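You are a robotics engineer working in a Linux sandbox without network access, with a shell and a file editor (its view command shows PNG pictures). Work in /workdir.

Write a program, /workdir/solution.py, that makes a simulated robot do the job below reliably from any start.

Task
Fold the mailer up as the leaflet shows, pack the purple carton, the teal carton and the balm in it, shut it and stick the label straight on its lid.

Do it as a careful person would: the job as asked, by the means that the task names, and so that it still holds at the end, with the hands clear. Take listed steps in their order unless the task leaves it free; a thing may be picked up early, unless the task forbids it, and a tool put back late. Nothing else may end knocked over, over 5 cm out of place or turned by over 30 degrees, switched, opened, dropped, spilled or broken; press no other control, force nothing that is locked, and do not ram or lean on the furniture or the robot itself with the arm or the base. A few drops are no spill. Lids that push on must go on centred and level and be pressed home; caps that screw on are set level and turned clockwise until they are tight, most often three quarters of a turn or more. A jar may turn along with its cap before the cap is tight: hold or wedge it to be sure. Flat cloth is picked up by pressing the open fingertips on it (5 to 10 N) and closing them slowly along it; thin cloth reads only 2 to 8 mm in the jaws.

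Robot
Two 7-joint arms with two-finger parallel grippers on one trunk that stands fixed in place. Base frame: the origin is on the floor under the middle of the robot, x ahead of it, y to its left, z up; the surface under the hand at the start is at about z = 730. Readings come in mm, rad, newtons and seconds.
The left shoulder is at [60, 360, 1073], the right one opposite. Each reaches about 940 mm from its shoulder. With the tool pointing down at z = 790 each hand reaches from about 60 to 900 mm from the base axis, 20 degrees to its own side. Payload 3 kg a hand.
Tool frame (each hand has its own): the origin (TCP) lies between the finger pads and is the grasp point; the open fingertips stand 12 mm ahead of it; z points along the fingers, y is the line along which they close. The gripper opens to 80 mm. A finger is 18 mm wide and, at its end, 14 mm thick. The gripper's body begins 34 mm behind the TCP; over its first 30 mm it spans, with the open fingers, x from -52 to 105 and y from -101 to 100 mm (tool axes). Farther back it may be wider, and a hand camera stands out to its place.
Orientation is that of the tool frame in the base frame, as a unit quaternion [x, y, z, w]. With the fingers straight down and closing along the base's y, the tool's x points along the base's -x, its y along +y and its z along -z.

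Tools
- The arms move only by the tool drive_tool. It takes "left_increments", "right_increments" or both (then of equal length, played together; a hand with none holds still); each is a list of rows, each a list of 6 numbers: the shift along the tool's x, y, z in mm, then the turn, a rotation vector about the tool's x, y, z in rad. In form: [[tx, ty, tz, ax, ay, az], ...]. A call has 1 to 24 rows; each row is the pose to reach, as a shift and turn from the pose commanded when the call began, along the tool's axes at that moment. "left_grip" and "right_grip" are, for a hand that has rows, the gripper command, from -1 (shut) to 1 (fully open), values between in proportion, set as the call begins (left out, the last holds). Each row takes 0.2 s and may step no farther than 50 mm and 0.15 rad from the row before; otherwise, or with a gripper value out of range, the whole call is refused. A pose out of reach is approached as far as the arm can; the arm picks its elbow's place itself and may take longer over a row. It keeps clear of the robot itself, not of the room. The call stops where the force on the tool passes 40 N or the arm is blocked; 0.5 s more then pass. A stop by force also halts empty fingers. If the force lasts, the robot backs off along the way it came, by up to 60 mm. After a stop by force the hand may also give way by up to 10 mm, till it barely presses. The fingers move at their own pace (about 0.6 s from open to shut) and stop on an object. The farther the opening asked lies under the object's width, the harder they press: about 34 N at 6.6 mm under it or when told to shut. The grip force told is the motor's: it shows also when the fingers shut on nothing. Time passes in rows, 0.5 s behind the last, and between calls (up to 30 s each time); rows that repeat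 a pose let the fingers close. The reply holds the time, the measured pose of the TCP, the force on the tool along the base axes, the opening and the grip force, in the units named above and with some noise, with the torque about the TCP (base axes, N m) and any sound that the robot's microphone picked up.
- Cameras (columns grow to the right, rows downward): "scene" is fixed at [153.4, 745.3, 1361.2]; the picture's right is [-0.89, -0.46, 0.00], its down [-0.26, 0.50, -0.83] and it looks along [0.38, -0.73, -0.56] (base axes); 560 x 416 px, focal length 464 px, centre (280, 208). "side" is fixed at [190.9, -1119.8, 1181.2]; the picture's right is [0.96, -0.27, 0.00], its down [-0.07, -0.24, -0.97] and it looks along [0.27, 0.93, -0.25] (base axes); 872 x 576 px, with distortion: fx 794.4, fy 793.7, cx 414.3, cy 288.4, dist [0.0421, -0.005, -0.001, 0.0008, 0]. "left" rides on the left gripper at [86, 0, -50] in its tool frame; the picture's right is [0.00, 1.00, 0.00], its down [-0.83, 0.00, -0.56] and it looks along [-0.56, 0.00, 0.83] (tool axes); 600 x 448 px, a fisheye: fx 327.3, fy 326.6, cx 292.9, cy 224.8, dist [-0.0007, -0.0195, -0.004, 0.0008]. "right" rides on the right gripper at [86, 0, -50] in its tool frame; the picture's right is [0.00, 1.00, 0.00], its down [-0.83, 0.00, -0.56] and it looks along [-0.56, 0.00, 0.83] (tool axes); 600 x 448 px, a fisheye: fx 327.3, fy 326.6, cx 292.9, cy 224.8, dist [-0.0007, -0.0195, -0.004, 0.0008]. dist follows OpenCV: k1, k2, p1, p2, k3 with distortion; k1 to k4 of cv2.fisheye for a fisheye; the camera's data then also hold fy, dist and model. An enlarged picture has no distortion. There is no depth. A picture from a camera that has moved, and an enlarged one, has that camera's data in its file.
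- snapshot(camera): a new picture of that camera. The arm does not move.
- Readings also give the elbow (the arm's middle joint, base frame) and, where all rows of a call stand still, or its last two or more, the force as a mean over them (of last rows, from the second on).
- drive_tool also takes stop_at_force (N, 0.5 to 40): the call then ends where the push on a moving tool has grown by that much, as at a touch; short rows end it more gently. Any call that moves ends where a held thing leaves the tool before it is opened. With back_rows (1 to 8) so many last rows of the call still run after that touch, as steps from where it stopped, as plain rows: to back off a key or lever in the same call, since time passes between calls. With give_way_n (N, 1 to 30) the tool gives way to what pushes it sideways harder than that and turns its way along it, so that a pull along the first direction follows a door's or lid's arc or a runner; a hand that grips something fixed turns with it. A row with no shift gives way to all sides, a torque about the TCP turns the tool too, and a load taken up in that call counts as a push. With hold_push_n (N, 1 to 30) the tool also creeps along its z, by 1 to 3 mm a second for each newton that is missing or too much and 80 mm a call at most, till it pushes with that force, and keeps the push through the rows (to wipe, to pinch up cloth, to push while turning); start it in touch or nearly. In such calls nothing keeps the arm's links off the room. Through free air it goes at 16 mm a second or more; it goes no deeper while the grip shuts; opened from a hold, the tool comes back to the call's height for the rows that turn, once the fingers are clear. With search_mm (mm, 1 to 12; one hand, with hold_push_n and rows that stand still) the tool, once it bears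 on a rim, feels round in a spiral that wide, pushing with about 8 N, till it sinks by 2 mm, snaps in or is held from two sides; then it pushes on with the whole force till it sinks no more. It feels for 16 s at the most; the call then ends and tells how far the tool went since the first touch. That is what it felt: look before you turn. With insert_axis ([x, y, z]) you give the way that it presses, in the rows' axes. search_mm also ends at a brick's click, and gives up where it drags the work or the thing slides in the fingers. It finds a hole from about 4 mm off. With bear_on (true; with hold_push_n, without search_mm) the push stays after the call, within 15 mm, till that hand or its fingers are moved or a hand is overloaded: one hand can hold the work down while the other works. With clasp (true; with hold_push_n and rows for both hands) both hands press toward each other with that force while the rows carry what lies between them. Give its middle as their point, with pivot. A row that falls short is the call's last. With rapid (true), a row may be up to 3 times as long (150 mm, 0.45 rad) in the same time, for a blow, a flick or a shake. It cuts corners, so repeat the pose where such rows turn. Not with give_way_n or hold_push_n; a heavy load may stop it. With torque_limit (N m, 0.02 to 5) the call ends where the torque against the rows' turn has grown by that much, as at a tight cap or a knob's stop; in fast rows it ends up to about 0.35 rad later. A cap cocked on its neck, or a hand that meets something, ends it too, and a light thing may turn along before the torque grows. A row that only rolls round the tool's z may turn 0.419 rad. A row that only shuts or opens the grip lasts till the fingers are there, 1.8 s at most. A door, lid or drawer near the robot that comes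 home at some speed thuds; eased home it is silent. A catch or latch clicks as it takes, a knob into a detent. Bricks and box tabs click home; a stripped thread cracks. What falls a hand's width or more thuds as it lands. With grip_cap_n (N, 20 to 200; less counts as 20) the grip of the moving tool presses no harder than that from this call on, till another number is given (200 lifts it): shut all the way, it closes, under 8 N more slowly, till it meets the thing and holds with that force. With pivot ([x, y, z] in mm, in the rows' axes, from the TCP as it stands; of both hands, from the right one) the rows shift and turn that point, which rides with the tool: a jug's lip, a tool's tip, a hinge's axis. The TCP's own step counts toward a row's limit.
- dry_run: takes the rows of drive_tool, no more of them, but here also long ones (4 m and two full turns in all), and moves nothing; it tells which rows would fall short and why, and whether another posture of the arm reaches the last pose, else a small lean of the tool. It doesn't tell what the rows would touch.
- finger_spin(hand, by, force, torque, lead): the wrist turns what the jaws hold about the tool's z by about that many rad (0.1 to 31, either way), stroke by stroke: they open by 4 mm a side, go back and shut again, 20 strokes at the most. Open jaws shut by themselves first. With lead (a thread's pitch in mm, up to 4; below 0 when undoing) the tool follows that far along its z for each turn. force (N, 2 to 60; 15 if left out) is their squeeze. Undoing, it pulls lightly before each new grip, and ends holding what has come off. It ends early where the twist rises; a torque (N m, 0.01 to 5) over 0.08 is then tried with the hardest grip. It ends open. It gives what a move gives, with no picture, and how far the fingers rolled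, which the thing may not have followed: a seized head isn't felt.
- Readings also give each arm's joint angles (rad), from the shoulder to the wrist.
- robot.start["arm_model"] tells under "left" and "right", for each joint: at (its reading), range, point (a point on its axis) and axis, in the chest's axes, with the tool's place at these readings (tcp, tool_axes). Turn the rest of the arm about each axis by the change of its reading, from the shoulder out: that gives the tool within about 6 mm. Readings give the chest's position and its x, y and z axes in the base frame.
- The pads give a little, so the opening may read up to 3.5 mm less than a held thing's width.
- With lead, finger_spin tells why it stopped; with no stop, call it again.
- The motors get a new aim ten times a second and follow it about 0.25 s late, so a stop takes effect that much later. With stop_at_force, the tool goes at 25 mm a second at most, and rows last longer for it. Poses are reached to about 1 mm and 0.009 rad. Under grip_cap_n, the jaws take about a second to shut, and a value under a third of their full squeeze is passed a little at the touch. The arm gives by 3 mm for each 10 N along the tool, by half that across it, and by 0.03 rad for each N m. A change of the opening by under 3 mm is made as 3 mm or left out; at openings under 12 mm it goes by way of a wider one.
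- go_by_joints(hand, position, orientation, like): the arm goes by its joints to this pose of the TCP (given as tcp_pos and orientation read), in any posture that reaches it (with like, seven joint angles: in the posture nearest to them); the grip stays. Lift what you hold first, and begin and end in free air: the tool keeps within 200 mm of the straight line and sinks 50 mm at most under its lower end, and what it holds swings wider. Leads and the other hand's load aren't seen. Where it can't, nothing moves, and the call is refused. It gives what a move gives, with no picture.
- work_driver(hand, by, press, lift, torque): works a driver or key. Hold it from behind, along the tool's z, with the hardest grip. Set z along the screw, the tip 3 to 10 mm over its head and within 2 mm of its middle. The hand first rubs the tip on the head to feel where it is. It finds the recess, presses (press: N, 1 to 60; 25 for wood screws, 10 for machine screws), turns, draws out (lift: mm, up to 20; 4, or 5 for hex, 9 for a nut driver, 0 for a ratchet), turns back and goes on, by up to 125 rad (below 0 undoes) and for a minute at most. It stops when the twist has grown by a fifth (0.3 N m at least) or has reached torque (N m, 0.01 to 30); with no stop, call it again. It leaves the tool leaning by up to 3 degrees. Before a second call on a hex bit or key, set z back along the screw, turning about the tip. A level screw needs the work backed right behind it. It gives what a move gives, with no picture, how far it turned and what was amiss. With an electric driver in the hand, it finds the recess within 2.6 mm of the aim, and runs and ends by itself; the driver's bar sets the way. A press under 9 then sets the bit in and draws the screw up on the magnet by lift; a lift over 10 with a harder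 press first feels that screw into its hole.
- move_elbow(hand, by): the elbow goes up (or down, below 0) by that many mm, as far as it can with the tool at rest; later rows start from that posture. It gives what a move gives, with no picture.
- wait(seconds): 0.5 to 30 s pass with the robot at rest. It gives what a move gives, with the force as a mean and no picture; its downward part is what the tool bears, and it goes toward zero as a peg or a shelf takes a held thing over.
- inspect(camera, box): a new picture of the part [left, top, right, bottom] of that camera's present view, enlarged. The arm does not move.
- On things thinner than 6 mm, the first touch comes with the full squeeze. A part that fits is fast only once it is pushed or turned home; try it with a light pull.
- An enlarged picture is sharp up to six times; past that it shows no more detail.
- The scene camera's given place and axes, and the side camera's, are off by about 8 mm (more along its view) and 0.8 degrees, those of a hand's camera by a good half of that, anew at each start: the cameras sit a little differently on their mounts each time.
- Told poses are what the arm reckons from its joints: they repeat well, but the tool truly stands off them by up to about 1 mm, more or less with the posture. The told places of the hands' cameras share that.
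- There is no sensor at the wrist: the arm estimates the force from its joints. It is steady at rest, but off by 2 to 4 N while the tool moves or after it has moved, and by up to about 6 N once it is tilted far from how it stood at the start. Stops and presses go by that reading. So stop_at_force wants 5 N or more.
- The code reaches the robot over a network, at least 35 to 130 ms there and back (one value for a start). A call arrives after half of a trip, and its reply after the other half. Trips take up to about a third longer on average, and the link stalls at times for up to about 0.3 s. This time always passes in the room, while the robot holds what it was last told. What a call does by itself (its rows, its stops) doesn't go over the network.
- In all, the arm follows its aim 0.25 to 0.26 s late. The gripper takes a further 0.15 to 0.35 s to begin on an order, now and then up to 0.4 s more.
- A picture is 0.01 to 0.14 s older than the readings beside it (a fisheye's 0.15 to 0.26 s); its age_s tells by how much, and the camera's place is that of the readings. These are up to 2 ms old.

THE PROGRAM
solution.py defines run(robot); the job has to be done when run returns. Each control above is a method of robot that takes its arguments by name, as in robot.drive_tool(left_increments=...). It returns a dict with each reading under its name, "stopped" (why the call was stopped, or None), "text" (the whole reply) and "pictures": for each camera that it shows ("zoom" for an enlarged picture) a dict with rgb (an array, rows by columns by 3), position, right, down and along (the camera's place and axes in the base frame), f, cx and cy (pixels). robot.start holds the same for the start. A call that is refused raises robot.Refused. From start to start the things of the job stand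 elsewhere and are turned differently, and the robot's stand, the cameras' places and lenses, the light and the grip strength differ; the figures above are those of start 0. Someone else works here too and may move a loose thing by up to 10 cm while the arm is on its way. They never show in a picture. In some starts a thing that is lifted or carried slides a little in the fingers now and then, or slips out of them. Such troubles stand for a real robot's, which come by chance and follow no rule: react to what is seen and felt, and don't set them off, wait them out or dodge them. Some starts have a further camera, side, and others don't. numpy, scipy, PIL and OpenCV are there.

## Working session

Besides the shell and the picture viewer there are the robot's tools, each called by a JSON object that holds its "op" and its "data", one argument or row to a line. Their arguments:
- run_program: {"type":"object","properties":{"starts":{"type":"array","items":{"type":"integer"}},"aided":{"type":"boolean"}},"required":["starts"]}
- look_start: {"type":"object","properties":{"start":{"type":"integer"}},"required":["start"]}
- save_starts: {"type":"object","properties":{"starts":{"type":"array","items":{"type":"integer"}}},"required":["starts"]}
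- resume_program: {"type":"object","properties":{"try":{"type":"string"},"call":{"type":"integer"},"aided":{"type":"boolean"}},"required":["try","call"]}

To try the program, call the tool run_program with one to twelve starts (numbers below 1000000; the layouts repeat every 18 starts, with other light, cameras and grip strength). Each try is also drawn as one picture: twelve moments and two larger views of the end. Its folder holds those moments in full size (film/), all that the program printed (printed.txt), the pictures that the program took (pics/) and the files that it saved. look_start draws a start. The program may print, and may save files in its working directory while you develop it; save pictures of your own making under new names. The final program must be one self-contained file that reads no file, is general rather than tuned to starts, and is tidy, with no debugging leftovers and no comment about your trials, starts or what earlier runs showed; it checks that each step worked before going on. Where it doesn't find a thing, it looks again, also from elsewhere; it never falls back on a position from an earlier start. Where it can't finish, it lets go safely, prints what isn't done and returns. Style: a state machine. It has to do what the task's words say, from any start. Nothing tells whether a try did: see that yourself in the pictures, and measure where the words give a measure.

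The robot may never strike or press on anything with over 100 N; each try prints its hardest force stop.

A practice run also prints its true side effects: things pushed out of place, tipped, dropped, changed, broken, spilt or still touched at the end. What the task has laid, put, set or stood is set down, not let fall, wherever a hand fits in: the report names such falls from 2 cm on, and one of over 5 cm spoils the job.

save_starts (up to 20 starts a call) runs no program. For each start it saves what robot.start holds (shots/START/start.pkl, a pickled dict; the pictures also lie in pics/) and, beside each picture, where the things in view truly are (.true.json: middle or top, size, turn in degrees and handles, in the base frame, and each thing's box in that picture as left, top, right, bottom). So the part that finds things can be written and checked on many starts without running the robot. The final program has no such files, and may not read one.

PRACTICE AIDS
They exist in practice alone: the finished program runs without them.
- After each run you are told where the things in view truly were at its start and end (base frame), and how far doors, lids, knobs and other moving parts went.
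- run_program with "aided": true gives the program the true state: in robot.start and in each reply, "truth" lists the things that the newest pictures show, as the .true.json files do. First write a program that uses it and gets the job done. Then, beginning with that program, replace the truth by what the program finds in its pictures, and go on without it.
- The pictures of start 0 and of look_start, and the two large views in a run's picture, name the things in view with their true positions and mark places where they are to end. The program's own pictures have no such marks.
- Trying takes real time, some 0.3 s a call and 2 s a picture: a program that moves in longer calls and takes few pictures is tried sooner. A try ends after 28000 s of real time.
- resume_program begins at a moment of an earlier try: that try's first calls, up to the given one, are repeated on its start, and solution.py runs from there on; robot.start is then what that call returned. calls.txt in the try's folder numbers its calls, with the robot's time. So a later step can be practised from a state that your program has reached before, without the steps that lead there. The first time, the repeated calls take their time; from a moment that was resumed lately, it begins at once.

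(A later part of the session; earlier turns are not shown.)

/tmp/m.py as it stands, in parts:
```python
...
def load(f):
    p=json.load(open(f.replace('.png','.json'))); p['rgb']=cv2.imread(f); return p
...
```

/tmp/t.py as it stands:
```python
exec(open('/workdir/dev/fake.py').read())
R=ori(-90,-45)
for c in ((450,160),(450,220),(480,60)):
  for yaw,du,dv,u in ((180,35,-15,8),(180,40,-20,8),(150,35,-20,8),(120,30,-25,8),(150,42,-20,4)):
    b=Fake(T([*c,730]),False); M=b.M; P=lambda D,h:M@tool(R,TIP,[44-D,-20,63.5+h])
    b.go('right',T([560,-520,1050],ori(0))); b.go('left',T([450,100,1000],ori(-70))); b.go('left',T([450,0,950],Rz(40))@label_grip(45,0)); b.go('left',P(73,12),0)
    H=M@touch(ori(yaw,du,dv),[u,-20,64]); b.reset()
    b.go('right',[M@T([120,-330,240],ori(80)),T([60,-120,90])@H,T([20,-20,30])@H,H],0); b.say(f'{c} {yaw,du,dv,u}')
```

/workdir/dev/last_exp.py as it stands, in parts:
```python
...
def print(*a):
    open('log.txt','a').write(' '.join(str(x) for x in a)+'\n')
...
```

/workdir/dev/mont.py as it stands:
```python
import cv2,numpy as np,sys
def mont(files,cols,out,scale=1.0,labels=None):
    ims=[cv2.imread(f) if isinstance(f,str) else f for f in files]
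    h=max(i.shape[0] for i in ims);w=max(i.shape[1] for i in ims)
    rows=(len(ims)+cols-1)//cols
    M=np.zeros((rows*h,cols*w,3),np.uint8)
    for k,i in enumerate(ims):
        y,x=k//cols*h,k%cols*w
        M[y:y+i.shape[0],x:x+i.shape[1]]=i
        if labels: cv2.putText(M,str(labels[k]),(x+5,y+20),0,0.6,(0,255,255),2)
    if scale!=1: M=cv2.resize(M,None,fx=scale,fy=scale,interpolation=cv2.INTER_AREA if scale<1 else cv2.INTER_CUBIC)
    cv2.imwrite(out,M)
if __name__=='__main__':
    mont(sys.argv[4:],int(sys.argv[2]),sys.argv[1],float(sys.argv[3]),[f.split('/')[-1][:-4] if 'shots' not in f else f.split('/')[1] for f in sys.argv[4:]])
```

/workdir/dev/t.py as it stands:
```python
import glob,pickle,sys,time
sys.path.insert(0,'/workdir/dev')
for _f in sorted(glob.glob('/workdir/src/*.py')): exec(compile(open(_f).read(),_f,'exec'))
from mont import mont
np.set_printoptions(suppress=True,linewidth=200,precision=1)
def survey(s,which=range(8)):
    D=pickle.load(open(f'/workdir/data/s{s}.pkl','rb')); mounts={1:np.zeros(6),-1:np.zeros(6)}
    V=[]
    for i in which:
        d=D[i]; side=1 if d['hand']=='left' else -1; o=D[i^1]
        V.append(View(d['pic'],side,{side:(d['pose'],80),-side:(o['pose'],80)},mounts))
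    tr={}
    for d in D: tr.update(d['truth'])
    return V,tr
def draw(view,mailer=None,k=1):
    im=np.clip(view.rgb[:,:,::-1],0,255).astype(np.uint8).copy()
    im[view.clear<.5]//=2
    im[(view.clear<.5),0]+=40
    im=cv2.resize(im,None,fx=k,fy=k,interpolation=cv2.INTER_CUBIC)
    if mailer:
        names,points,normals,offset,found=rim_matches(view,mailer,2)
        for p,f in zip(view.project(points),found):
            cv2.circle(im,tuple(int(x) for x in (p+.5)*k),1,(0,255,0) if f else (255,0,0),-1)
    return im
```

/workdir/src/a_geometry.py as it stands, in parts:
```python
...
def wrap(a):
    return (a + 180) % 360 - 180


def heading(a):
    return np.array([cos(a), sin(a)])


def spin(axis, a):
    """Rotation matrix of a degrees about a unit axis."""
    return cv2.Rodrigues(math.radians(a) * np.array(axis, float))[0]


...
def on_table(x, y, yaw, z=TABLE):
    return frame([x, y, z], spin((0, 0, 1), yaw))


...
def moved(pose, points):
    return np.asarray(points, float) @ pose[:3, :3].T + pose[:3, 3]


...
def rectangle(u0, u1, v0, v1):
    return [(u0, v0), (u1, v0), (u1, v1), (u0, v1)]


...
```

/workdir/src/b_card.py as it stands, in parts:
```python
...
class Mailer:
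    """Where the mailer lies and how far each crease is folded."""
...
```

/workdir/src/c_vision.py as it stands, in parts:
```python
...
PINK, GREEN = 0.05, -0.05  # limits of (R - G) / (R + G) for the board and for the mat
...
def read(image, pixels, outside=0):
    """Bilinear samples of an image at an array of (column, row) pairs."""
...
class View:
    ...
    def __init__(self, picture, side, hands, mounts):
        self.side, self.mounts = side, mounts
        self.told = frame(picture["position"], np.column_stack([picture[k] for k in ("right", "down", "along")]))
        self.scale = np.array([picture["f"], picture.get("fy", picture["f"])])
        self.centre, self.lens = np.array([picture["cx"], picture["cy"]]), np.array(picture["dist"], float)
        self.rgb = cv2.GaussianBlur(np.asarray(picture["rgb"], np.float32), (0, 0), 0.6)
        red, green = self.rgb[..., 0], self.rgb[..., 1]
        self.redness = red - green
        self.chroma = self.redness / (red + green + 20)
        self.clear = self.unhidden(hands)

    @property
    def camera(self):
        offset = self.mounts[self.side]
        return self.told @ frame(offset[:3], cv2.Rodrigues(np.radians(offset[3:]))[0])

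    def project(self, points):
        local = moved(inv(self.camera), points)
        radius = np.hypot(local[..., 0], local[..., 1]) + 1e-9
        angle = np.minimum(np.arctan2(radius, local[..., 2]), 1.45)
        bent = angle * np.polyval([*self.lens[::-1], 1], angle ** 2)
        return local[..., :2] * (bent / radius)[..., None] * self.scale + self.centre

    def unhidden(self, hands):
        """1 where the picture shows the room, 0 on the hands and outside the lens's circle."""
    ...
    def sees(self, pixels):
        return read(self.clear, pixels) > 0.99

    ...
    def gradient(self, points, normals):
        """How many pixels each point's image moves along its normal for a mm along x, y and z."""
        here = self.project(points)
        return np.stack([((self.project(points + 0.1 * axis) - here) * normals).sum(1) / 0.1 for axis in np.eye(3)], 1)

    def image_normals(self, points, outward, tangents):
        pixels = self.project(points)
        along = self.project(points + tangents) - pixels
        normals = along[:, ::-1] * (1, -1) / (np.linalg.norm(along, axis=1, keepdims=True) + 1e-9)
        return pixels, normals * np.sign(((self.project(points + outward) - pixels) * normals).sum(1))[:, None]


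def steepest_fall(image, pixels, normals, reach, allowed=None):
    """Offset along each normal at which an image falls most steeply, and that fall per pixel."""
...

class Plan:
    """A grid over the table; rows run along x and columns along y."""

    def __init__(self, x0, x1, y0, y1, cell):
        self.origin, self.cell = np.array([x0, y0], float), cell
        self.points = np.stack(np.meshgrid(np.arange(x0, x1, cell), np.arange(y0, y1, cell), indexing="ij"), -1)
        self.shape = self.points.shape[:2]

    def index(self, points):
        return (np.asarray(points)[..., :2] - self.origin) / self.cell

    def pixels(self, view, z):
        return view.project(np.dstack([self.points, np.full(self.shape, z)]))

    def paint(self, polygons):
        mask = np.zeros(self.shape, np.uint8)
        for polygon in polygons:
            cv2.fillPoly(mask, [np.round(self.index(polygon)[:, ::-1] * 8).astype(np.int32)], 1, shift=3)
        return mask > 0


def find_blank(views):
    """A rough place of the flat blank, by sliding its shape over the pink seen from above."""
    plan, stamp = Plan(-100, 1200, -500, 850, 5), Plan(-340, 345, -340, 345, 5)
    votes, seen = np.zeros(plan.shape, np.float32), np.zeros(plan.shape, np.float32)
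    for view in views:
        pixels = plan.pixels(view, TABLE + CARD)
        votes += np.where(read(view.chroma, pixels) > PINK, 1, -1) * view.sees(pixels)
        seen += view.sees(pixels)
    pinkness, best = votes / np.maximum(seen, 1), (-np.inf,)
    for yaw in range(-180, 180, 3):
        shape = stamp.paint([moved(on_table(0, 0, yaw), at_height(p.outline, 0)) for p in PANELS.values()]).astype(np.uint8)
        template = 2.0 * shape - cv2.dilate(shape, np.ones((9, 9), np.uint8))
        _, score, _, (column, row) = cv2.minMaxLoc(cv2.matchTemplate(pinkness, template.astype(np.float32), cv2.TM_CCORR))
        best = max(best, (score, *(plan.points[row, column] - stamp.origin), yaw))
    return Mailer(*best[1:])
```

```bash
cd /workdir; python - <<'E'
s=open('src/c_vision.py').read()
s=s[:s.index('class Plan:')]
s=s.replace('''        self.clear = self.unhidden(hands)
''','''        self.clear = self.unhidden(hands)
        mat = self.rgb[(self.chroma < GREEN) & (self.clear > 0)]
        self.tone = np.log((self.rgb + 5) / (np.median(mat if len(mat) > 500 else self.rgb[self.clear > 0], 0) + 5))
''')
s+='''class Plan:
    """A grid over the table; rows run along x and columns along y."""

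    def __init__(self, x0, x1, y0, y1, cell):
        self.origin, self.cell = np.array([x0, y0], float), cell
        self.points = np.stack(np.meshgrid(np.arange(x0, x1, cell), np.arange(y0, y1, cell), indexing="ij"), -1)
        self.shape = self.points.shape[:2]

    def index(self, points):
        return (np.asarray(points)[..., :2] - self.origin) / self.cell

    def level(self, z):
        return np.dstack([self.points, np.full(self.shape, z)])

    def paint(self, polygons):
        mask = np.zeros(self.shape, np.uint8)
        for polygon in polygons:
            cv2.fillPoly(mask, [np.round(self.index(polygon)[:, ::-1] * 8).astype(np.int32)], 1, shift=3)
        return mask

    def tally(self, views, z, feature):
        """The sum of a feature over the views that see each cell at height z, and their number."""
        total, seen = np.zeros(self.shape, np.float32), np.zeros(self.shape, np.float32)
        for view in views:
            pixels = view.project(self.level(z))
            visible = view.sees(pixels)
            total += read(feature(view).astype(np.float32), pixels) * visible
            seen += visible
        return total, seen

    def from_above(self, views, z, feature):
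        total, seen = self.tally(views, z, feature)
        return total / np.maximum(seen, 1)

    def stamp(self, polygons, yaw):
        """Polygons turned by yaw, as a kernel with their origin in its middle."""
        reach = self.cell * (max(np.linalg.norm(p, axis=1).max() for p in polygons) // self.cell + 2)
        around = Plan(-reach, reach + 1, -reach, reach + 1, self.cell)
        return around.paint([np.array(p) @ spin((0, 0, 1), yaw)[:2, :2].T for p in polygons]).astype(np.float32)

    def sweep(self, image, kernel, outside=0):
        """The sum of an image under a kernel, for the kernel's middle on each cell."""
        return cv2.filter2D(image - outside, -1, kernel, borderType=cv2.BORDER_CONSTANT) + outside * kernel.sum()

    def best_place(self, image, parts, score, yaws):
        """Score and (x, y, yaw) of the best place for a pattern; `score` gets each part's mean."""
        best = (-np.inf,)
        for yaw in yaws:
            kernels = [self.stamp(part, yaw) for part in parts]
            scores = score(*(self.sweep(image, k / k.sum()) for k in kernels))
            cell = np.unravel_index(scores.argmax(), self.shape)
            best = max(best, (scores[cell], *self.points[cell], yaw))
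        return best[0], np.array(best[1:], float)


def find_blank(views):
    """A rough place of the flat blank, by sliding its shape over the pink seen from above."""
    plan = Plan(100, 1000, -400, 750, 5)
    pink = plan.from_above(views, TABLE + CARD, lambda view: np.where(view.chroma > PINK, 1, -1))
    shape = [panel.outline for panel in PANELS.values()]
    wider = [np.array(p) + 20 * heading(a) for p in shape for a in range(0, 360, 45)]
    _, place = plan.best_place(pink, [shape, wider], lambda card, both: card - 0.66 * both, range(-180, 180, 4))
    return Mailer(*place)


def fit_rectangle(views, guess, size, z, reach=6, turns=np.arange(-6, 6.5, 1.0)):
    """Fits a level rectangle to colour edges. Gives (x, y, yaw) and the mean step at its sides."""
    place, cell = np.array(guess, float), 0.5
    shifts = np.arange(-reach, reach + cell, cell)
    best = (-1.0, place)
    for yaw in place[2] + turns:
        pose, total, shift = on_table(*place[:2], yaw, z), 0.0, np.zeros(3)
        for axis in (0, 1):
            run = np.linspace(-0.4, 0.4, 25) * size[1 - axis]
            steps, seen = np.zeros(len(shifts)), 0
            for sign in (1, -1):
                points = np.zeros((2, len(shifts), len(run), 3))
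                points[..., axis] = (sign * size[axis] / 2 + shifts + [[-1.2], [1.2]])[..., None]
                points[..., 1 - axis] = run
                for view in views:
                    pixels = view.project(moved(pose, points))
                    if view.sees(pixels).mean() > 0.9:
                        before, after = read(view.tone, pixels).mean(2)
                        steps += np.sqrt(np.linalg.norm(before - after, axis=1))
                        seen += 1
            shift[axis] = shifts[steps.argmax()]
            total += steps.max() / max(seen, 1) * size[1 - axis] / sum(size)
        if total > best[0]:
            best = (total, np.array([*moved(pose, shift)[:2], yaw]))
    return best[1], best[0] ** 2


class Good:
    """One of the things to pack: its size, its place across the box and its colour's likeness."""

    def __init__(self, name, size, berth, likeness):
        self.name, self.size, self.berth, self.likeness = name, size, berth, likeness
        self.place, self.foot = None, TABLE + TRAY

    def colour(self, view):
        red, green, blue = np.moveaxis(view.tone, 2, 0)
        return np.clip(self.likeness(red - green, blue - green, view.tone.mean(2)), 0, 1)

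    def find(self, views, plan):
        """Looks for its top within a plan; tells whether it is there."""
        length, width, height = self.size
        top = [rectangle(-length / 2, length / 2, -width / 2, width / 2)]
        wider = [rectangle(-length / 2 - 12, length / 2 + 12, -width / 2 - 12, width / 2 + 12)]
        colour = plan.from_above(views, TABLE + TRAY + height, self.colour)
        self.score, place = plan.best_place(colour, [top, wider], lambda own, both: own - both, range(-90, 90, 6))
        if self.score < 0.1:
            return False
        for reach in (7, 3):
            place, self.contrast = fit_rectangle(views, place, (length, width), self.foot + height, reach)
        self.place = place
        return True


TRAY = 6.0  # thickness of the tray that the goods stand on
LABEL, LABEL_HEIGHT = (90.0, 60.0), 75.0
FEEDER = rectangle(-50, 100, -62, 62)  # in the label's frame, whose x runs from the free end inward


def make_goods():
    """The goods in packing order. Colours are logs of red / green, blue / green and brightness, against the mat."""
    return [
        Good("purple carton", (74, 27, 27), 43, lambda r, b, light: np.minimum(r - 0.15, 1.5 * b - 0.5 * r - 0.05) / 0.25),
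        Good("teal carton", (74, 27, 27), 0, lambda r, b, light: np.minimum.reduce(
            [(0.2 - r) / 0.12, (b - 0.02) / 0.04, (0.3 - b) / 0.1, (light + 0.2) / 0.3])),
        Good("balm", (70, 26, 22), -43, lambda r, b, light: np.minimum((r - 0.1) / 0.15, (-b - 0.5 * r - 0.02) / 0.35)),
    ]


def find_label(views, plan):
    """(x, y, yaw) of the white label on its dark feeder, or None."""
    light = plan.from_above(views, TABLE + LABEL_HEIGHT, lambda view: np.clip(view.tone.mean(2), -0.3, 0.7))
    parts = [[rectangle(-42, 42, -27, 27)], [rectangle(-5, 45, 34, 54)], [rectangle(-5, 45, -54, -34)],
             [rectangle(49, 90, -50, 50)]]
    score, place = plan.best_place(light, parts, lambda paper, *dark: paper - np.maximum.reduce(dark), range(-180, 180, 6))
    if score < 0.3:
        return None
    place, _ = fit_rectangle(views, place, LABEL, TABLE + LABEL_HEIGHT, 7)
    return fit_rectangle(views, place, LABEL, TABLE + LABEL_HEIGHT, 3, np.arange(-2, 2.1, 0.25))[0]


def find_table_edge(views):
    """x of the table's front edge: the fall from light to dark just before the mat begins."""
    plan = Plan(160, 700, -100, 450, 2)
    green, _ = plan.tally(views, TABLE, lambda view: (view.chroma < GREEN) & (view.tone.mean(2) > -0.7))
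    solid = cv2.erode((green > 1.5).astype(np.uint8), np.ones((9, 9), np.uint8), borderValue=0)
    columns = np.flatnonzero(solid.any(0))
    if len(columns) < 30:
        return None
    mat = np.percentile(plan.points[solid.argmax(0)[columns], 0, 0], 20) - 8
    points = np.array([(mat - 16, y, TABLE) for y in range(-100, 450, 10)])
    edges = []
    for view in views:
        if view.camera[0, 3] > mat:
            pixels, normals = view.image_normals(points, np.array([-1, 0, 0]), np.array([0, 1, 0]))
            offset, fall = steepest_fall(view.rgb.mean(2), pixels, normals, 10)
            found = (fall > 8) & view.sees(pixels) & (np.abs(read(view.chroma, pixels)) < 0.12)
            edges += list((points[:, 0] + offset / view.gradient(points, normals)[:, 0])[found])
    return float(np.median(edges)) if len(edges) > 8 else None

'''
open('src/c_vision.py','w').write(s)
E
cat > /tmp/a.py <<'E'
exec(open('dev/t.py').read())
F=pickle.load(open('data/fits.pkl','rb'))
for s in range(18):
    V,tr=survey(s); V[0].mounts.update(F[s][1]); t0=time.time(); o=[]
    W=[V[1],V[3],V[7]]; plan=Plan(250,950,-500,200,3)
    for g in make_goods():
        ok=g.find(W,plan); t=tr[g.name]
        e=g.place-[*t['centre'][:2],t['yaw']] if ok else np.zeros(3); e[2]=(e[2]+90)%180-90
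        o.append(f'{e} {g.score:.2f} {getattr(g,"contrast",0):.2f}')
    p=find_label(W,plan); t=tr['label']
    print(s,*o,'L',None if p is None else p-[*t['centre'][:2],wrap(t['yaw']+90)],'edge %.1f'%find_table_edge(V),find_blank(V[:2]).place-F[s][0],'%.1f'%(time.time()-t0))
E
python /tmp/a.py
```

```text
0 [-17.7   4.2  -1. ] 0.45 0.46 [-1.9  0.6  0. ] 0.45 0.59 [-15.6   7.2  -3. ] 0.34 0.34 L [ 0.5  1.7 -0.8] edge 345.6 [ 1.4 -1.5  0.4] 2.4
1 [0.9 1.9 0. ] 0.40 0.69 [-0.5  1.8  0. ] 0.43 0.95 [-25.9   7.8   1. ] 0.34 1.16 L [ 0.7  2.4 -1. ] edge 246.9 [-1.7  2.8 -0.3] 2.4
2 [-27.9   8.5  -4. ] 0.35 0.97 [-0.2  2.1  1. ] 0.40 1.05 [-0.6  2.4  2. ] 0.33 0.93 L [ -74.1 -256.9 -162.2] edge 345.1 [-5.1 -1.5  1.7] 2.4
3 [-0.5  2.8  1. ] 0.39 0.73 [-2.   3.1  0. ] 0.35 0.82 [-28.   2.   1.] 0.40 0.86 L [0.3 3.8 0. ] edge 344.5 [-0.5  0.5  1.6] 2.4
4 [-7.5 -1.  -4. ] 0.32 0.58 [-7. -0. -3.] 0.35 0.51 [-6.2  0.1 -1. ] 0.35 0.64 L [-3.   3.5 -1. ] edge 245.1 [-5.5  0.3  0.7] 2.5
5 [-1.9  2.5 -1. ] 0.45 0.40 [-0.2  1.7  1. ] 0.32 0.48 [-3.2 -5.1  0. ] 0.40 0.54 L [ 1.8  3.  -0.2] edge 246.4 [-3.3 -3.3  1.9] 2.4
6 [-5.4  1.6 -1. ] 0.47 0.50 [-5.8  0.9 -1. ] 0.25 0.63 [-6.2  1.  -1. ] 0.45 0.61 L [-0.9  2.2 -0.5] edge 244.0 [-2.6  0.1  0.8] 2.4
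7 [-1.2  0.4  0. ] 0.46 0.54 [-1.3  1.1  0. ] 0.41 0.57 [-2.3  1.2  0. ] 0.32 0.62 L [ 0.4  1.7 -0.2] edge 295.2 [ 0.   2.4 -1.6] 2.4
8 [-1.2  1.3  0. ] 0.36 0.89 [-0.9  1.2  0. ] 0.44 0.92 [-0.7  1.3  0. ] 0.35 0.92 L [1.6 1.1 0.2] edge 296.7 [ 0.3 -1.7  1.3] 2.4
9 [-1.  2. -1.] 0.43 0.45 [-2.2 -0.3 -1. ] 0.37 0.44 [-1.5  0.6  0. ] 0.43 0.53 L [0.1 1.6 0. ] edge 246.3 [-1.3 -1.6 -0.6] 2.4
10 [-0.9  1.3  0. ] 0.36 0.53 [-0.4  0.9  0. ] 0.32 0.71 [0.7 1.1 0. ] 0.40 0.78 L [0.  2.1 0.5] edge 296.1 [-1.   1.2 -0.9] 2.4
11 [-3.   2.1  0. ] 0.37 0.44 [-2.5  2.4 -1. ] 0.41 0.45 [-2.2  2.7 -1. ] 0.38 0.58 L [ 0.1  4.6 -0.8] edge 246.3 [-0.   2.2 -0.2] 2.4
12 [-4.  2. -1.] 0.33 0.88 [-3.1  1.5 -1. ] 0.44 0.78 [-12.4  -3.9   0. ] 0.29 0.56 L [-0.8  2.9  0. ] edge 346.4 [-3.8  1.7  0.2] 2.4
13 [-24.6  -9.6   1. ] 0.30 0.57 [ 1.4 -1.6  0. ] 0.35 0.65 [ 1.5 -1.6  0. ] 0.38 0.69 L [ 0.2  0.4 -1. ] edge 297.4 [-2.8 -0.3  0.3] 2.4
14 [-4.  -1.6 -1. ] 0.37 0.41 [-3.8 -0.7  0. ] 0.39 0.46 [-4.1  0.9 -1. ] 0.39 0.49 L [-1.2  2.7 -0.2] edge 246.5 [-1.4 -1.8  1.9] 2.4
15 [-8.1  4.6  0. ] 0.42 0.52 [-0.5  0.9  0. ] 0.28 0.65 [-1.3  2.1  0. ] 0.39 0.58 L [ 2.   0.4 -0.5] edge 345.9 [ 1.5 -0.4  0.1] 2.4
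16 [-1.3  2.6  0. ] 0.43 0.48 [-1.6  2.   0. ] 0.40 0.56 [-28.6 -10.   -3. ] 0.30 0.54 L [ 0.9  3.9 -1.5] edge 395.4 [-5.3 -0.8  1.9] 2.5
17 [-2.6  3.5 -2. ] 0.38 0.53 [-2.1  3.2 -2. ] 0.33 0.54 [-1.3  2.1  0. ] 0.31 0.61 L [ 0.2  4.8 -0.2] edge 297.0 [-5.3  0.7 -0.7] 2.5
```

```bash
cd /workdir; python - <<'E'
s=open('src/c_vision.py').read()
s=s.replace('''        red, green, blue = np.moveaxis(view.tone, 2, 0)
        return np.clip(self.likeness(red - green, blue - green, view.tone.mean(2)), 0, 1)
''','''        red, green, blue = np.moveaxis(view.tone, 2, 0)
        lit = np.clip((view.tone.max(2) + 0.1) / 0.5, 0, 1)
        return np.clip(self.likeness(red - green, blue - green), 0, 1) * lit
''')
s=s.replace('''    """The goods in packing order. Colours are logs of red / green, blue / green and brightness, against the mat."""''','''    """The goods in packing order. Colours are logs of red / green and blue / green, against the mat's."""''')
s=s.replace('lambda r, b, light:','lambda r, b:').replace(', (0.3 - b) / 0.1, (light + 0.2) / 0.3]',', (0.3 - b) / 0.1]')
open('src/c_vision.py','w').write(s)
E
python /tmp/a.py | cut -c1-110; cat > /tmp/b.py <<'E'
exec(open('dev/t.py').read())
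F=pickle.load(open('data/fits.pkl','rb')); ims=[]
for s in (2,0,17,11):
    V,tr=survey(s); V[0].mounts.update(F[s][1]); plan=Plan(250,950,-500,200,3)
    for W in ([V[1],V[3],V[7]],[V[1]]):
        light = plan.from_above(W, TABLE + LABEL_HEIGHT, lambda view: np.clip(view.tone.mean(2), -0.3, 0.7))
        ims.append(cv2.cvtColor(((light+.3)*255).astype(np.uint8)[::-1,::-1],cv2.COLOR_GRAY2BGR))
mont(ims,4,'v/a.png',1.3)
E
python /tmp/b.py
```

```text
0 [-1.3  0.9  0. ] 0.43 0.66 [-1.9  0.6  0. ] 0.44 0.59 [-1.8  2.3  0. ] 0.33 0.53 L [ 0.5  1.7 -0.8] edge 345
1 [0.9 2.2 0. ] 0.42 0.69 [-0.5  1.8  0. ] 0.42 0.95 [-1.1  0.1  0. ] 0.21 1.16 L [ 0.7  2.4 -1. ] edge 246.9 
2 [-0.7  2.7  0. ] 0.31 1.20 [-0.2  2.1  1. ] 0.40 1.05 [-0.4  2.   0. ] 0.34 1.01 L [ -74.1 -256.9 -162.2] ed
3 [-0.5  2.6  0. ] 0.43 0.72 [-2.   3.1  0. ] 0.35 0.82 [ -64.8 -222.2   -4. ] 0.10 0.39 L [0.3 3.8 0. ] edge 
4 [-7.3 -0.6 -4. ] 0.32 0.58 [-7. -0. -3.] 0.34 0.51 [-6.5  0.  -1. ] 0.34 0.64 L [-3.   3.5 -1. ] edge 245.1 
5 [-1.9  2.5 -1. ] 0.37 0.40 [-0.2  1.7  1. ] 0.31 0.48 [-0.3  1.8  0. ] 0.45 0.51 L [ 1.8  3.  -0.2] edge 246
6 [-5.5  1.9 -1. ] 0.40 0.50 [-5.8  0.9 -1. ] 0.31 0.63 [-6.2  1.  -1. ] 0.41 0.61 L [-0.9  2.2 -0.5] edge 244
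7 [-1.2  0.4  0. ] 0.45 0.54 [-1.3  1.1  0. ] 0.40 0.57 [-2.3  1.5  0. ] 0.32 0.62 L [ 0.4  1.7 -0.2] edge 295
8 [-1.1  0.9  0. ] 0.44 0.90 [-0.9  1.2  0. ] 0.44 0.92 [-0.8  1.7  0. ] 0.41 0.91 L [1.6 1.1 0.2] edge 296.7 
9 [-0.8  1.9 -1. ] 0.41 0.45 [-2.2 -0.3 -1. ] 0.36 0.44 [-1.4  0.5  0. ] 0.40 0.53 L [0.1 1.6 0. ] edge 246.3 
10 [-0.9  1.   0. ] 0.46 0.53 [-0.4  0.9  0. ] 0.34 0.71 [0.7 1.1 0. ] 0.45 0.78 L [0.  2.1 0.5] edge 296.1 [-
11 [-3.   2.5  0. ] 0.43 0.44 [-2.5  2.4 -1. ] 0.40 0.45 [-2.4  3.  -1. ] 0.38 0.59 L [ 0.1  4.6 -0.8] edge 24
12 [-4.   2.2 -1. ] 0.31 0.88 [-3.1  1.5 -1. ] 0.42 0.78 [-3.4  1.3  0. ] 0.29 0.74 L [-0.8  2.9  0. ] edge 34
13 [ 0.4 -0.1  1. ] 0.32 0.54 [ 1.4 -1.6  0. ] 0.38 0.65 [ 1.  -1.3  0. ] 0.41 0.69 L [ 0.2  0.4 -1. ] edge 29
14 [-4.  -1.6 -1. ] 0.43 0.41 [-3.8 -0.7  0. ] 0.38 0.46 [-4.2  0.8 -1. ] 0.38 0.49 L [-1.2  2.7 -0.2] edge 24
15 [0.6 0.9 0. ] 0.44 0.52 [-0.1  1.1  0. ] 0.36 0.65 [-1.3  2.1  0. ] 0.47 0.58 L [ 2.   0.4 -0.5] edge 345.9
16 [-1.3  2.6  0. ] 0.45 0.48 [-1.6  2.   0. ] 0.39 0.56 [-1.5  1.2  0. ] 0.30 0.64 L [ 0.9  3.9 -1.5] edge 39
17 [-3.   3.5 -2. ] 0.37 0.53 [-2.1  3.2 -2. ] 0.37 0.54 [-1.3  2.5  0. ] 0.27 0.62 L [ 0.2  4.8 -0.2] edge 29
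```

View /workdir/v/a.png

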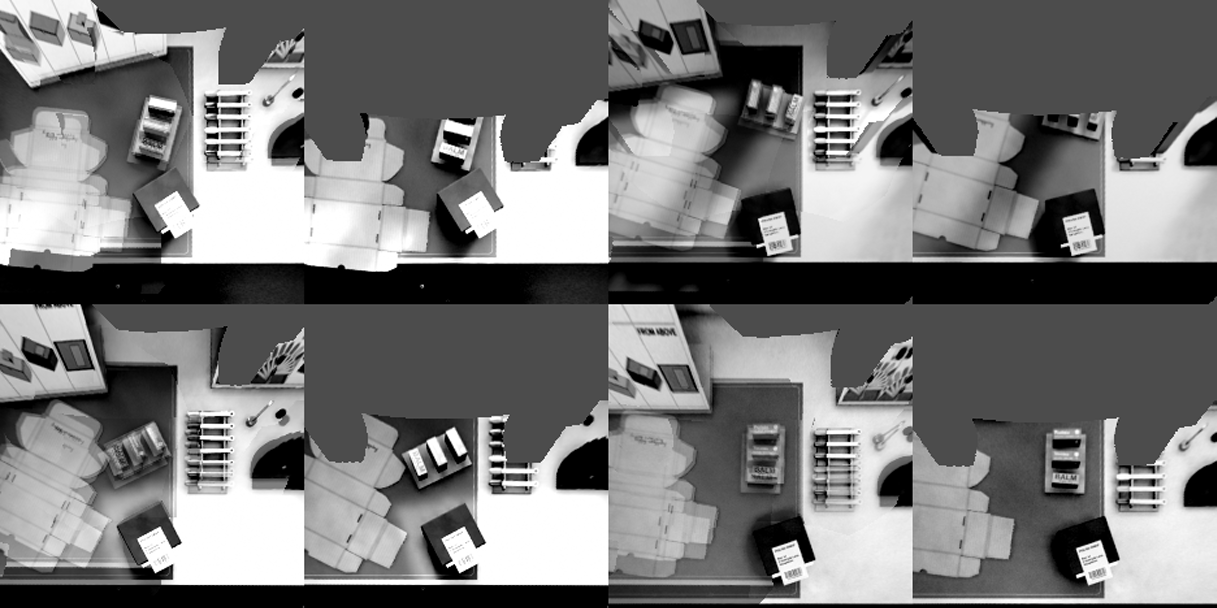

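```bash
cd /workdir; for r in 059 060 061 040 041 043 053 056 063 064 065 069; do echo "== $r"; grep -E "^\[" runs/${r}_start0/log.txt | sed 's/ !.*//; s/ | [LR] .*//' | grep -E "s1 off|rel:| up:|off:|ear done|done|rest|creased|free|packed|ready|wing" | tail -7; done; head -12 runs/059_start0/calls.txt; cat runs/074_start0/printed.txt | head; ls runs/074_start0
```

```text
== 059
[66] rel: FW=85 RFE=-12 | M 3,-0,1 -87.0 t0
[67] up: FW=85 LFE=-12 RFE=-12 | M 1,-0,2 -87.0 t0
[76] s1 off: LLW=10 RLW=9 | M -1,0,2 -87.0 t0
[81] ready: LLW=10 RLW=9 | M -1,0,2 -87.0 t0
[91] rel: LLW=97 RLW=97 | M -2,0,2 -87.0 t0
[99] wing: FW=85 LLW=90 RFE=-12 | M 0,-0,2 -87.0 t0
[125] off: BW=72 FW=85 LLW=90 L=-88 RFE=-12 RLW=97 | M -1,-1,1 -87.0 t0
== 060
[110] rel: LLW=97 RLW=91 TF=11 | M -0,-1,2 -87.0 t0
[112] tuck done: LLW=97 RLW=91 TF=11 | M -0,-1,2 -87.0 t0
[117] wing: FW=85 LLW=90 RFE=-12 TF=11 | M -1,0,2 -87.0 t0
[142] off: BW=72 FW=85 LLW=90 L=-89 RFE=-12 RLW=91 | M -1,0,1 -87.0 t0
== 061
[111] rel: LLW=97 RLW=91 TF=12 | M -1,-1,2 -87.0 t0
[113] tuck done: LLW=97 RLW=91 TF=12 | M -1,-1,2 -87.0 t0
== 040
[77] wing: FW=85 LLW=90 RFE=-12 | M 0,1,1 -89.0 t0
[100] off: BW=72 FW=85 LLW=90 L=-88 RFE=-12 RLW=97 | M -1,0,2 -89.0 t0
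== 041
[130] ear done: FW=86 LFE=-12 RFE=81 | M 0,0,2 -89.0 t0
[153] ear done: LFE=-12 RBE=82 RFE=81 RLW=97 | M 0,0,2 -89.0 t0
[185] ear done: FW=86 LFE=81 RBE=82 RFE=81 | M 0,0,2 -89.0 t0
[208] ear done: LBE=81 LFE=81 LLW=90 RBE=82 RFE=81 | M 1,-0,2 -89.0 t0
== 043
[240] off: BW=69 FW=86 LBE=81 LFE=81 RBE=81 RFE=81 ROW=39 | M 2,-2,1 -89.0 t0
[264] off: BW=67 FW=86 LBE=81 LFE=81 LOW=39 RBE=81 RFE=81 ROW=38 | M 1,2,1 -89.0 t0
== 053
[330.5] off: out 89.5 top 86.1 in 93.2 F 86.9 B 86.8 | [0.1 -94.7 111.2] d [-0.1 0.0 0.8] F [-0.3 0.6 0.9] w 24.4 0.0 []
== 056
[373.9] off: out 89.6 top 80.9 in 98.3 F 89.0 B 88.8 | [-0.1 95.6 105.9] d [0.1 -0.9 6.1] F [-0.2 0.9 0.5] w 26.5 0.0 []
== 063
[394] packed: BW=89 FW=89 LBE=90 LFE=90 LIW=98 LLW=90 LOW=90 LWT=81 L=-83 RWT=86 | M 0,-0,1 -89.0 t0
[409] packed: BW=89 FW=89 LIW=98 LLW=90 LWT=81 L=-83 RIW=93 RLW=96 ROW=90 RWT=86 | M 0,1,1 -89.0 t0
[425] packed: BW=89 FW=89 LWT=81 L=-83 RBE=90 RFE=90 RIW=93 RLW=96 ROW=90 RWT=86 | M 0,1,1 -89.0 t0
== 064
[448/84] free: BW=90 LLW=90 L=-72 RFE=90 RIW=94 RLW=96 ROW=90 RWT=85 TF=69 | M 1,-0,2 -89.0 t0
[459/104] creased: BW=90 LLW=90 L=-73 RFE=90 RIW=94 RLW=95 ROW=90 RWT=85 TF=71 | M 2,1,1 -89.0 t0
== 065
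[475/97] free: BW=91 LBE=90 LFE=90 LIW=98 LLW=90 LOW=90 LWT=81 RLW=95 TF=101 | M -1,0,1 -89.0 t0
[495/131] off: FW=91 LBE=90 LFE=90 LIW=98 LLW=90 LOW=90 LWT=81 L=37 RLW=95 TF=58 | M 13,1,1 -90.0 t0
[501/138] rest: FW=91 LBE=90 LFE=90 LIW=98 LLW=90 LOW=90 LWT=81 L=37 RLW=95 TF=58 | M 13,1,1 -90.0 t0
== 069
[503/48] off: BW=91 LLW=90 LWT=81 L=91 RFE=90 RIW=94 RLW=95 ROW=90 RWT=85 TF=88 | M -2,-3,1 -90.0 t0
[509/52] rest: BW=91 LLW=90 LWT=81 L=91 RFE=90 RIW=94 RLW=95 ROW=90 RWT=85 TF=88 | M -2,-3,1 -90.0 t0
1 3.4 s drive_tool
2 4.8 s drive_tool
3 6.1 s drive_tool
4 10.1 s drive_tool
5 11.3 s drive_tool
6 12.1 s drive_tool
7 13.2 s drive_tool
8 14.6 s drive_tool
9 16.0 s drive_tool
10 17.3 s drive_tool
11 17.4 s snapshot
12 20.5 s drive_tool
calls.txt
film
film.png
log.txt
pics
printed.txt
solution.py
```

```bash
cd /workdir; wc -l src/*; sed -n '/^class Good/,$p' src/c_vision.py | head -70; sed -n '/^def go(b)/,$p' runs/069_start0/solution.py | head -20; sed -n '/^def go(b)/,$p' runs/056_start0/solution.py | head -20;  sed -n '/^def go(b)/,$p' runs/053_start0/solution.py | head -20; for r in 071 072 073 074; do sed -n '/^def go(b)/,/^def run/p' runs/${r}_start0/solution.py; done
```

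```text
  125 src/a_geometry.py
   83 src/b_card.py
  367 src/c_vision.py
  575 total
class Good:
    """One of the things to pack: its size, its place across the box and its colour's likeness."""

    def __init__(self, name, size, berth, likeness):
        self.name, self.size, self.berth, self.likeness = name, size, berth, likeness
        self.place, self.foot = None, TABLE + TRAY

    def colour(self, view):
        red, green, blue = np.moveaxis(view.tone, 2, 0)
        lit = np.clip((view.tone.max(2) + 0.1) / 0.5, 0, 1)
        return np.clip(self.likeness(red - green, blue - green), 0, 1) * lit

    def find(self, views, plan):
        """Looks for its top within a plan; tells whether it is there."""
        length, width, height = self.size
        top = [rectangle(-length / 2, length / 2, -width / 2, width / 2)]
        wider = [rectangle(-length / 2 - 12, length / 2 + 12, -width / 2 - 12, width / 2 + 12)]
        colour = plan.from_above(views, TABLE + TRAY + height, self.colour)
        self.score, place = plan.best_place(colour, [top, wider], lambda own, both: own - both, range(-90, 90, 6))
        if self.score < 0.1:
            return False
        for reach in (7, 3):
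            place, self.contrast = fit_rectangle(views, place, (length, width), self.foot + height, reach)
        self.place = place
        return True


TRAY = 6.0  # thickness of the tray that the goods stand on
LABEL, LABEL_HEIGHT = (90.0, 60.0), 75.0
FEEDER = rectangle(-50, 100, -62, 62)  # in the label's frame, whose x runs from the free end inward


def make_goods():
    """The goods in packing order. Colours are logs of red / green and blue / green, against the mat's."""
    return [
        Good("purple carton", (74, 27, 27), 43, lambda r, b: np.minimum(r - 0.15, 1.5 * b - 0.5 * r - 0.05) / 0.25),
        Good("teal carton", (74, 27, 27), 0, lambda r, b: np.minimum.reduce(
            [(0.2 - r) / 0.12, (b - 0.02) / 0.04, (0.3 - b) / 0.1])),
        Good("balm", (70, 26, 22), -43, lambda r, b: np.minimum((r - 0.1) / 0.15, (-b - 0.5 * r - 0.02) / 0.35)),
    ]


def find_label(views, plan):
    """(x, y, yaw) of the white label on its dark feeder, or None."""
    light = plan.from_above(views, TABLE + LABEL_HEIGHT, lambda view: np.clip(view.tone.mean(2), -0.3, 0.7))
    parts = [[rectangle(-42, 42, -27, 27)], [rectangle(-5, 45, 34, 54)], [rectangle(-5, 45, -54, -34)],
             [rectangle(49, 90, -50, 50)]]
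    score, place = plan.best_place(light, parts, lambda paper, *dark: paper - np.maximum.reduce(dark), range(-180, 180, 6))
    if score < 0.3:
        return None
    place, _ = fit_rectangle(views, place, LABEL, TABLE + LABEL_HEIGHT, 7)
    return fit_rectangle(views, place, LABEL, TABLE + LABEL_HEIGHT, 3, np.arange(-2, 2.1, 0.25))[0]


def find_table_edge(views):
    """x of the table's front edge: the fall from light to dark just before the mat begins."""
    plan = Plan(160, 700, -100, 450, 2)
    green, _ = plan.tally(views, TABLE, lambda view: (view.chroma < GREEN) & (view.tone.mean(2) > -0.7))
    solid = cv2.erode((green > 1.5).astype(np.uint8), np.ones((9, 9), np.uint8), borderValue=0)
    columns = np.flatnonzero(solid.any(0))
    if len(columns) < 30:
        return None
    mat = np.percentile(plan.points[solid.argmax(0)[columns], 0, 0], 20) - 8
    points = np.array([(mat - 16, y, TABLE) for y in range(-100, 450, 10)])
    edges = []
    for view in views:
        if view.camera[0, 3] > mat:
            pixels, normals = view.image_normals(points, np.array([-1, 0, 0]), np.array([0, 1, 0]))
            offset, fall = steepest_fall(view.rgb.mean(2), pixels, normals, 10)
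            found = (fall > 8) & view.sees(pixels) & (np.abs(read(view.chroma, pixels)) < 0.12)
def go(b):
    b.snap('side'); b.trueM(); b.cmd['left']=up(b.cmd['left'],-1.5)
    b.go('left',[b.M@tuck_finger(g,t,40,v=v) for g,t,v in ((85,101,40),(78,96,37),(70,90,34),(62,86,32))],step=10); b.snap('side'); b.say('62')
    back_stop(b); close_lid(b,32)
def run(robot):
    b=Bot(robot)
    try: go(b)
    except RuntimeError as e: print('ABORT',e)
def go(b):
    b.snap('scene'); b.M=T([449.5,162.5,730],Rz(1))
    seat(b,1); mark(b,'roll2')
    b.go('left',T([450,330,1040],ori(0)),80)
def run(robot):
    b=Bot(robot)
    try: go(b)
    except RuntimeError as e: print('ABORT',e)
def go(b):
    b.snap('scene'); b.M=T([449.0,162,730],Rz(1)); b.say('start')
    f=lambda t:fine(b,t,'right')
    P=lambda z,a=0,v=-94.7:b.M@tool(ori(0,a,0),TIP,[0,v,z])
    b.go('right',P(90),24); b.go('right',P(28),step=15); b.go('right',P(23.5),step=4); f('in')
    b.setw('right',0); f('shut')
    b.go('right',[P(23.5)]*3,grip_cap_n=20); f('cap')
    for z in (19,15,12,9):
        b.go('right',P(z),step=3); f(f'z={z}')
    for a in (4,-4,0):
        b.go('right',P(11,a),turn=0.03); f(f'a={a}')
    b.go('right',P(20),step=3); f('less')
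    b.setw('right',24); f('open')
    b.go('right',P(100)); f('off')
def run(robot):
    b=Bot(robot)
    try: go(b)
    except RuntimeError as e: print('ABORT',e)
def go(b):
    b.snap('side'); M=b.trueM(); t=b.tr['label']; Lb=T(t['centre'],Rz(t['yaw']+90)); G=Lb@label_grip(45,0)
    Z=lambda P,s=200:b.zoom('side',list((inv(M)@[*P,1])[:3]),s)
    b.go('right',[T([420,-260,980],ori(0)),T([560,-520,1050],ori(0))])
    b.go('left',[T([450,100,1000],ori(-70)),T([450,0,950],Rz(40))@label_grip(45,0),up(G@T([0,0,-40]),50),G@T([0,0,-40])],40); b.snap('left'); print(b.last['left_joint angles'],b.last['left_elbow'])
    b.go('left',G,step=10); b.say('at'); Z([400,-187,810]); b.snap('left')
    b.setw('left',0,grip_cap_n=20); b.say('shut'); Z([400,-187,810]); print(b.tr['label'])
    for z in (8,20,40,70):
        b.go('left',up(G,z),step=5); b.say(f'up {z}'); Z([400,-187,820]); print(b.tr['label'])
    b.snap('left')
def run(robot):
def go(b):
    b.snap('side'); M=b.trueM(); R=ori(-90,-45)
    Z=lambda s=200:(b.zoom('side',[0,-20,85],s),print(b.tr['label']))
    P=lambda D,h:M@tool(R,TIP,[44-D,-20,63.5+h])
    b.go('left',[up(b.cmd['left'],40),P(49,120),P(49,70)]); b.say('over'); Z(); print(b.last['left_joint angles'])
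    b.go('left',[P(49,58),P(53,53)],step=5); b.say('touch'); Z()
    b.go('left',[P(61,44),P(67,33),P(71,22)],step=5); b.say('lay'); Z()
    b.go('left',[P(73,12)],step=4); b.say('laid'); Z()
    b.go('left',[P(73,12)@T([0,0,0]),M@T([0,0,0])@inv(M)@P(73-3,15),P(73-5.5,17.5)],16); b.say('open'); Z()
    b.go('left',[P(73+20,17.5)],step=3); b.say('back'); Z()
    b.go('left',[P(73+50,50)],step=10); b.say('away'); Z()
def run(robot):
def go(b):
    b.snap('side'); M=b.trueM(); R=ori(-90,-45)
    Z=lambda s=220:(b.zoom('side',[0,-20,85],s),print(b.tr['label']))
    P=lambda D,h:M@tool(R,TIP,[44-D,-20,63.5+h])
    H=M@touch(ori(180,38,-15),[24,-20,64])
    b.go('right',[M@T([120,-330,240],ori(80)),T([60,-120,90])@H,T([20,-20,30])@H,up(H,6)],0); b.say('over')
    b.go('right',up(H,-4),step=3); b.say('pin'); Z()
    b.go('left',[P(73,12),P(73-3,15),P(73-5.5,17.5)],16); b.say('open')
    for D in (72,76,80,86,100):
        b.go('left',[P(D,17.5)],step=3); b.say(f'back {D}'); Z()
    b.go('left',[P(73+50,50),P(150,150)],step=20); b.say('away'); Z()
    b.go('left',T([450,420,1050],ori(-45)))
    b.go('right',up(H,40))
    for u in (36,18,0,-18,-36):
        Q=M@tool(ori(180),TIP,[u,-20,64]); b.go('right',[up(Q,25),up(Q,4)],18); b.go('right',up(Q,-4),step=4); b.say(f'press {u}'); b.go('right',up(Q,25))
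    b.go('right',up(Q,150)); Z(); b.snap('right')
def run(robot):
def go(b):
    b.snap('side'); M=b.trueM(); print(b.last['left_joint angles'],b.last['left_elbow'])
    Z=lambda s=200:(b.zoom('side',[0,-20,65],s),print(b.tr['label']))
    P=T([450,420,1050],ori(-45))
    b.note(b.r.go_by_joints(hand='left',position=list(P[:3,3]),orientation=list(Rot.from_matrix(P[:3,:3]).as_quat()),like=[0,0,0,2.2,0,1,0])); b.cmd['left']=P; print(b.last['text'][:600])
    b.go('right',up(b.cmd['right'],40)); Z()
    for u in (32,14,-4,-22,-40):
        Q=M@tool(ori(180),TIP,[u,-20,63.5]); b.go('right',[up(Q,20),up(Q,4)],18); b.go('right',up(Q,-4),step=4); b.say(f'press {u}'); b.go('right',up(Q,20))
    b.go('right',up(Q,130)); Z(); b.snap('right')
    b.go('right',T([700,200,950],ori(0,-30))); b.snap('right')
def run(robot):
```

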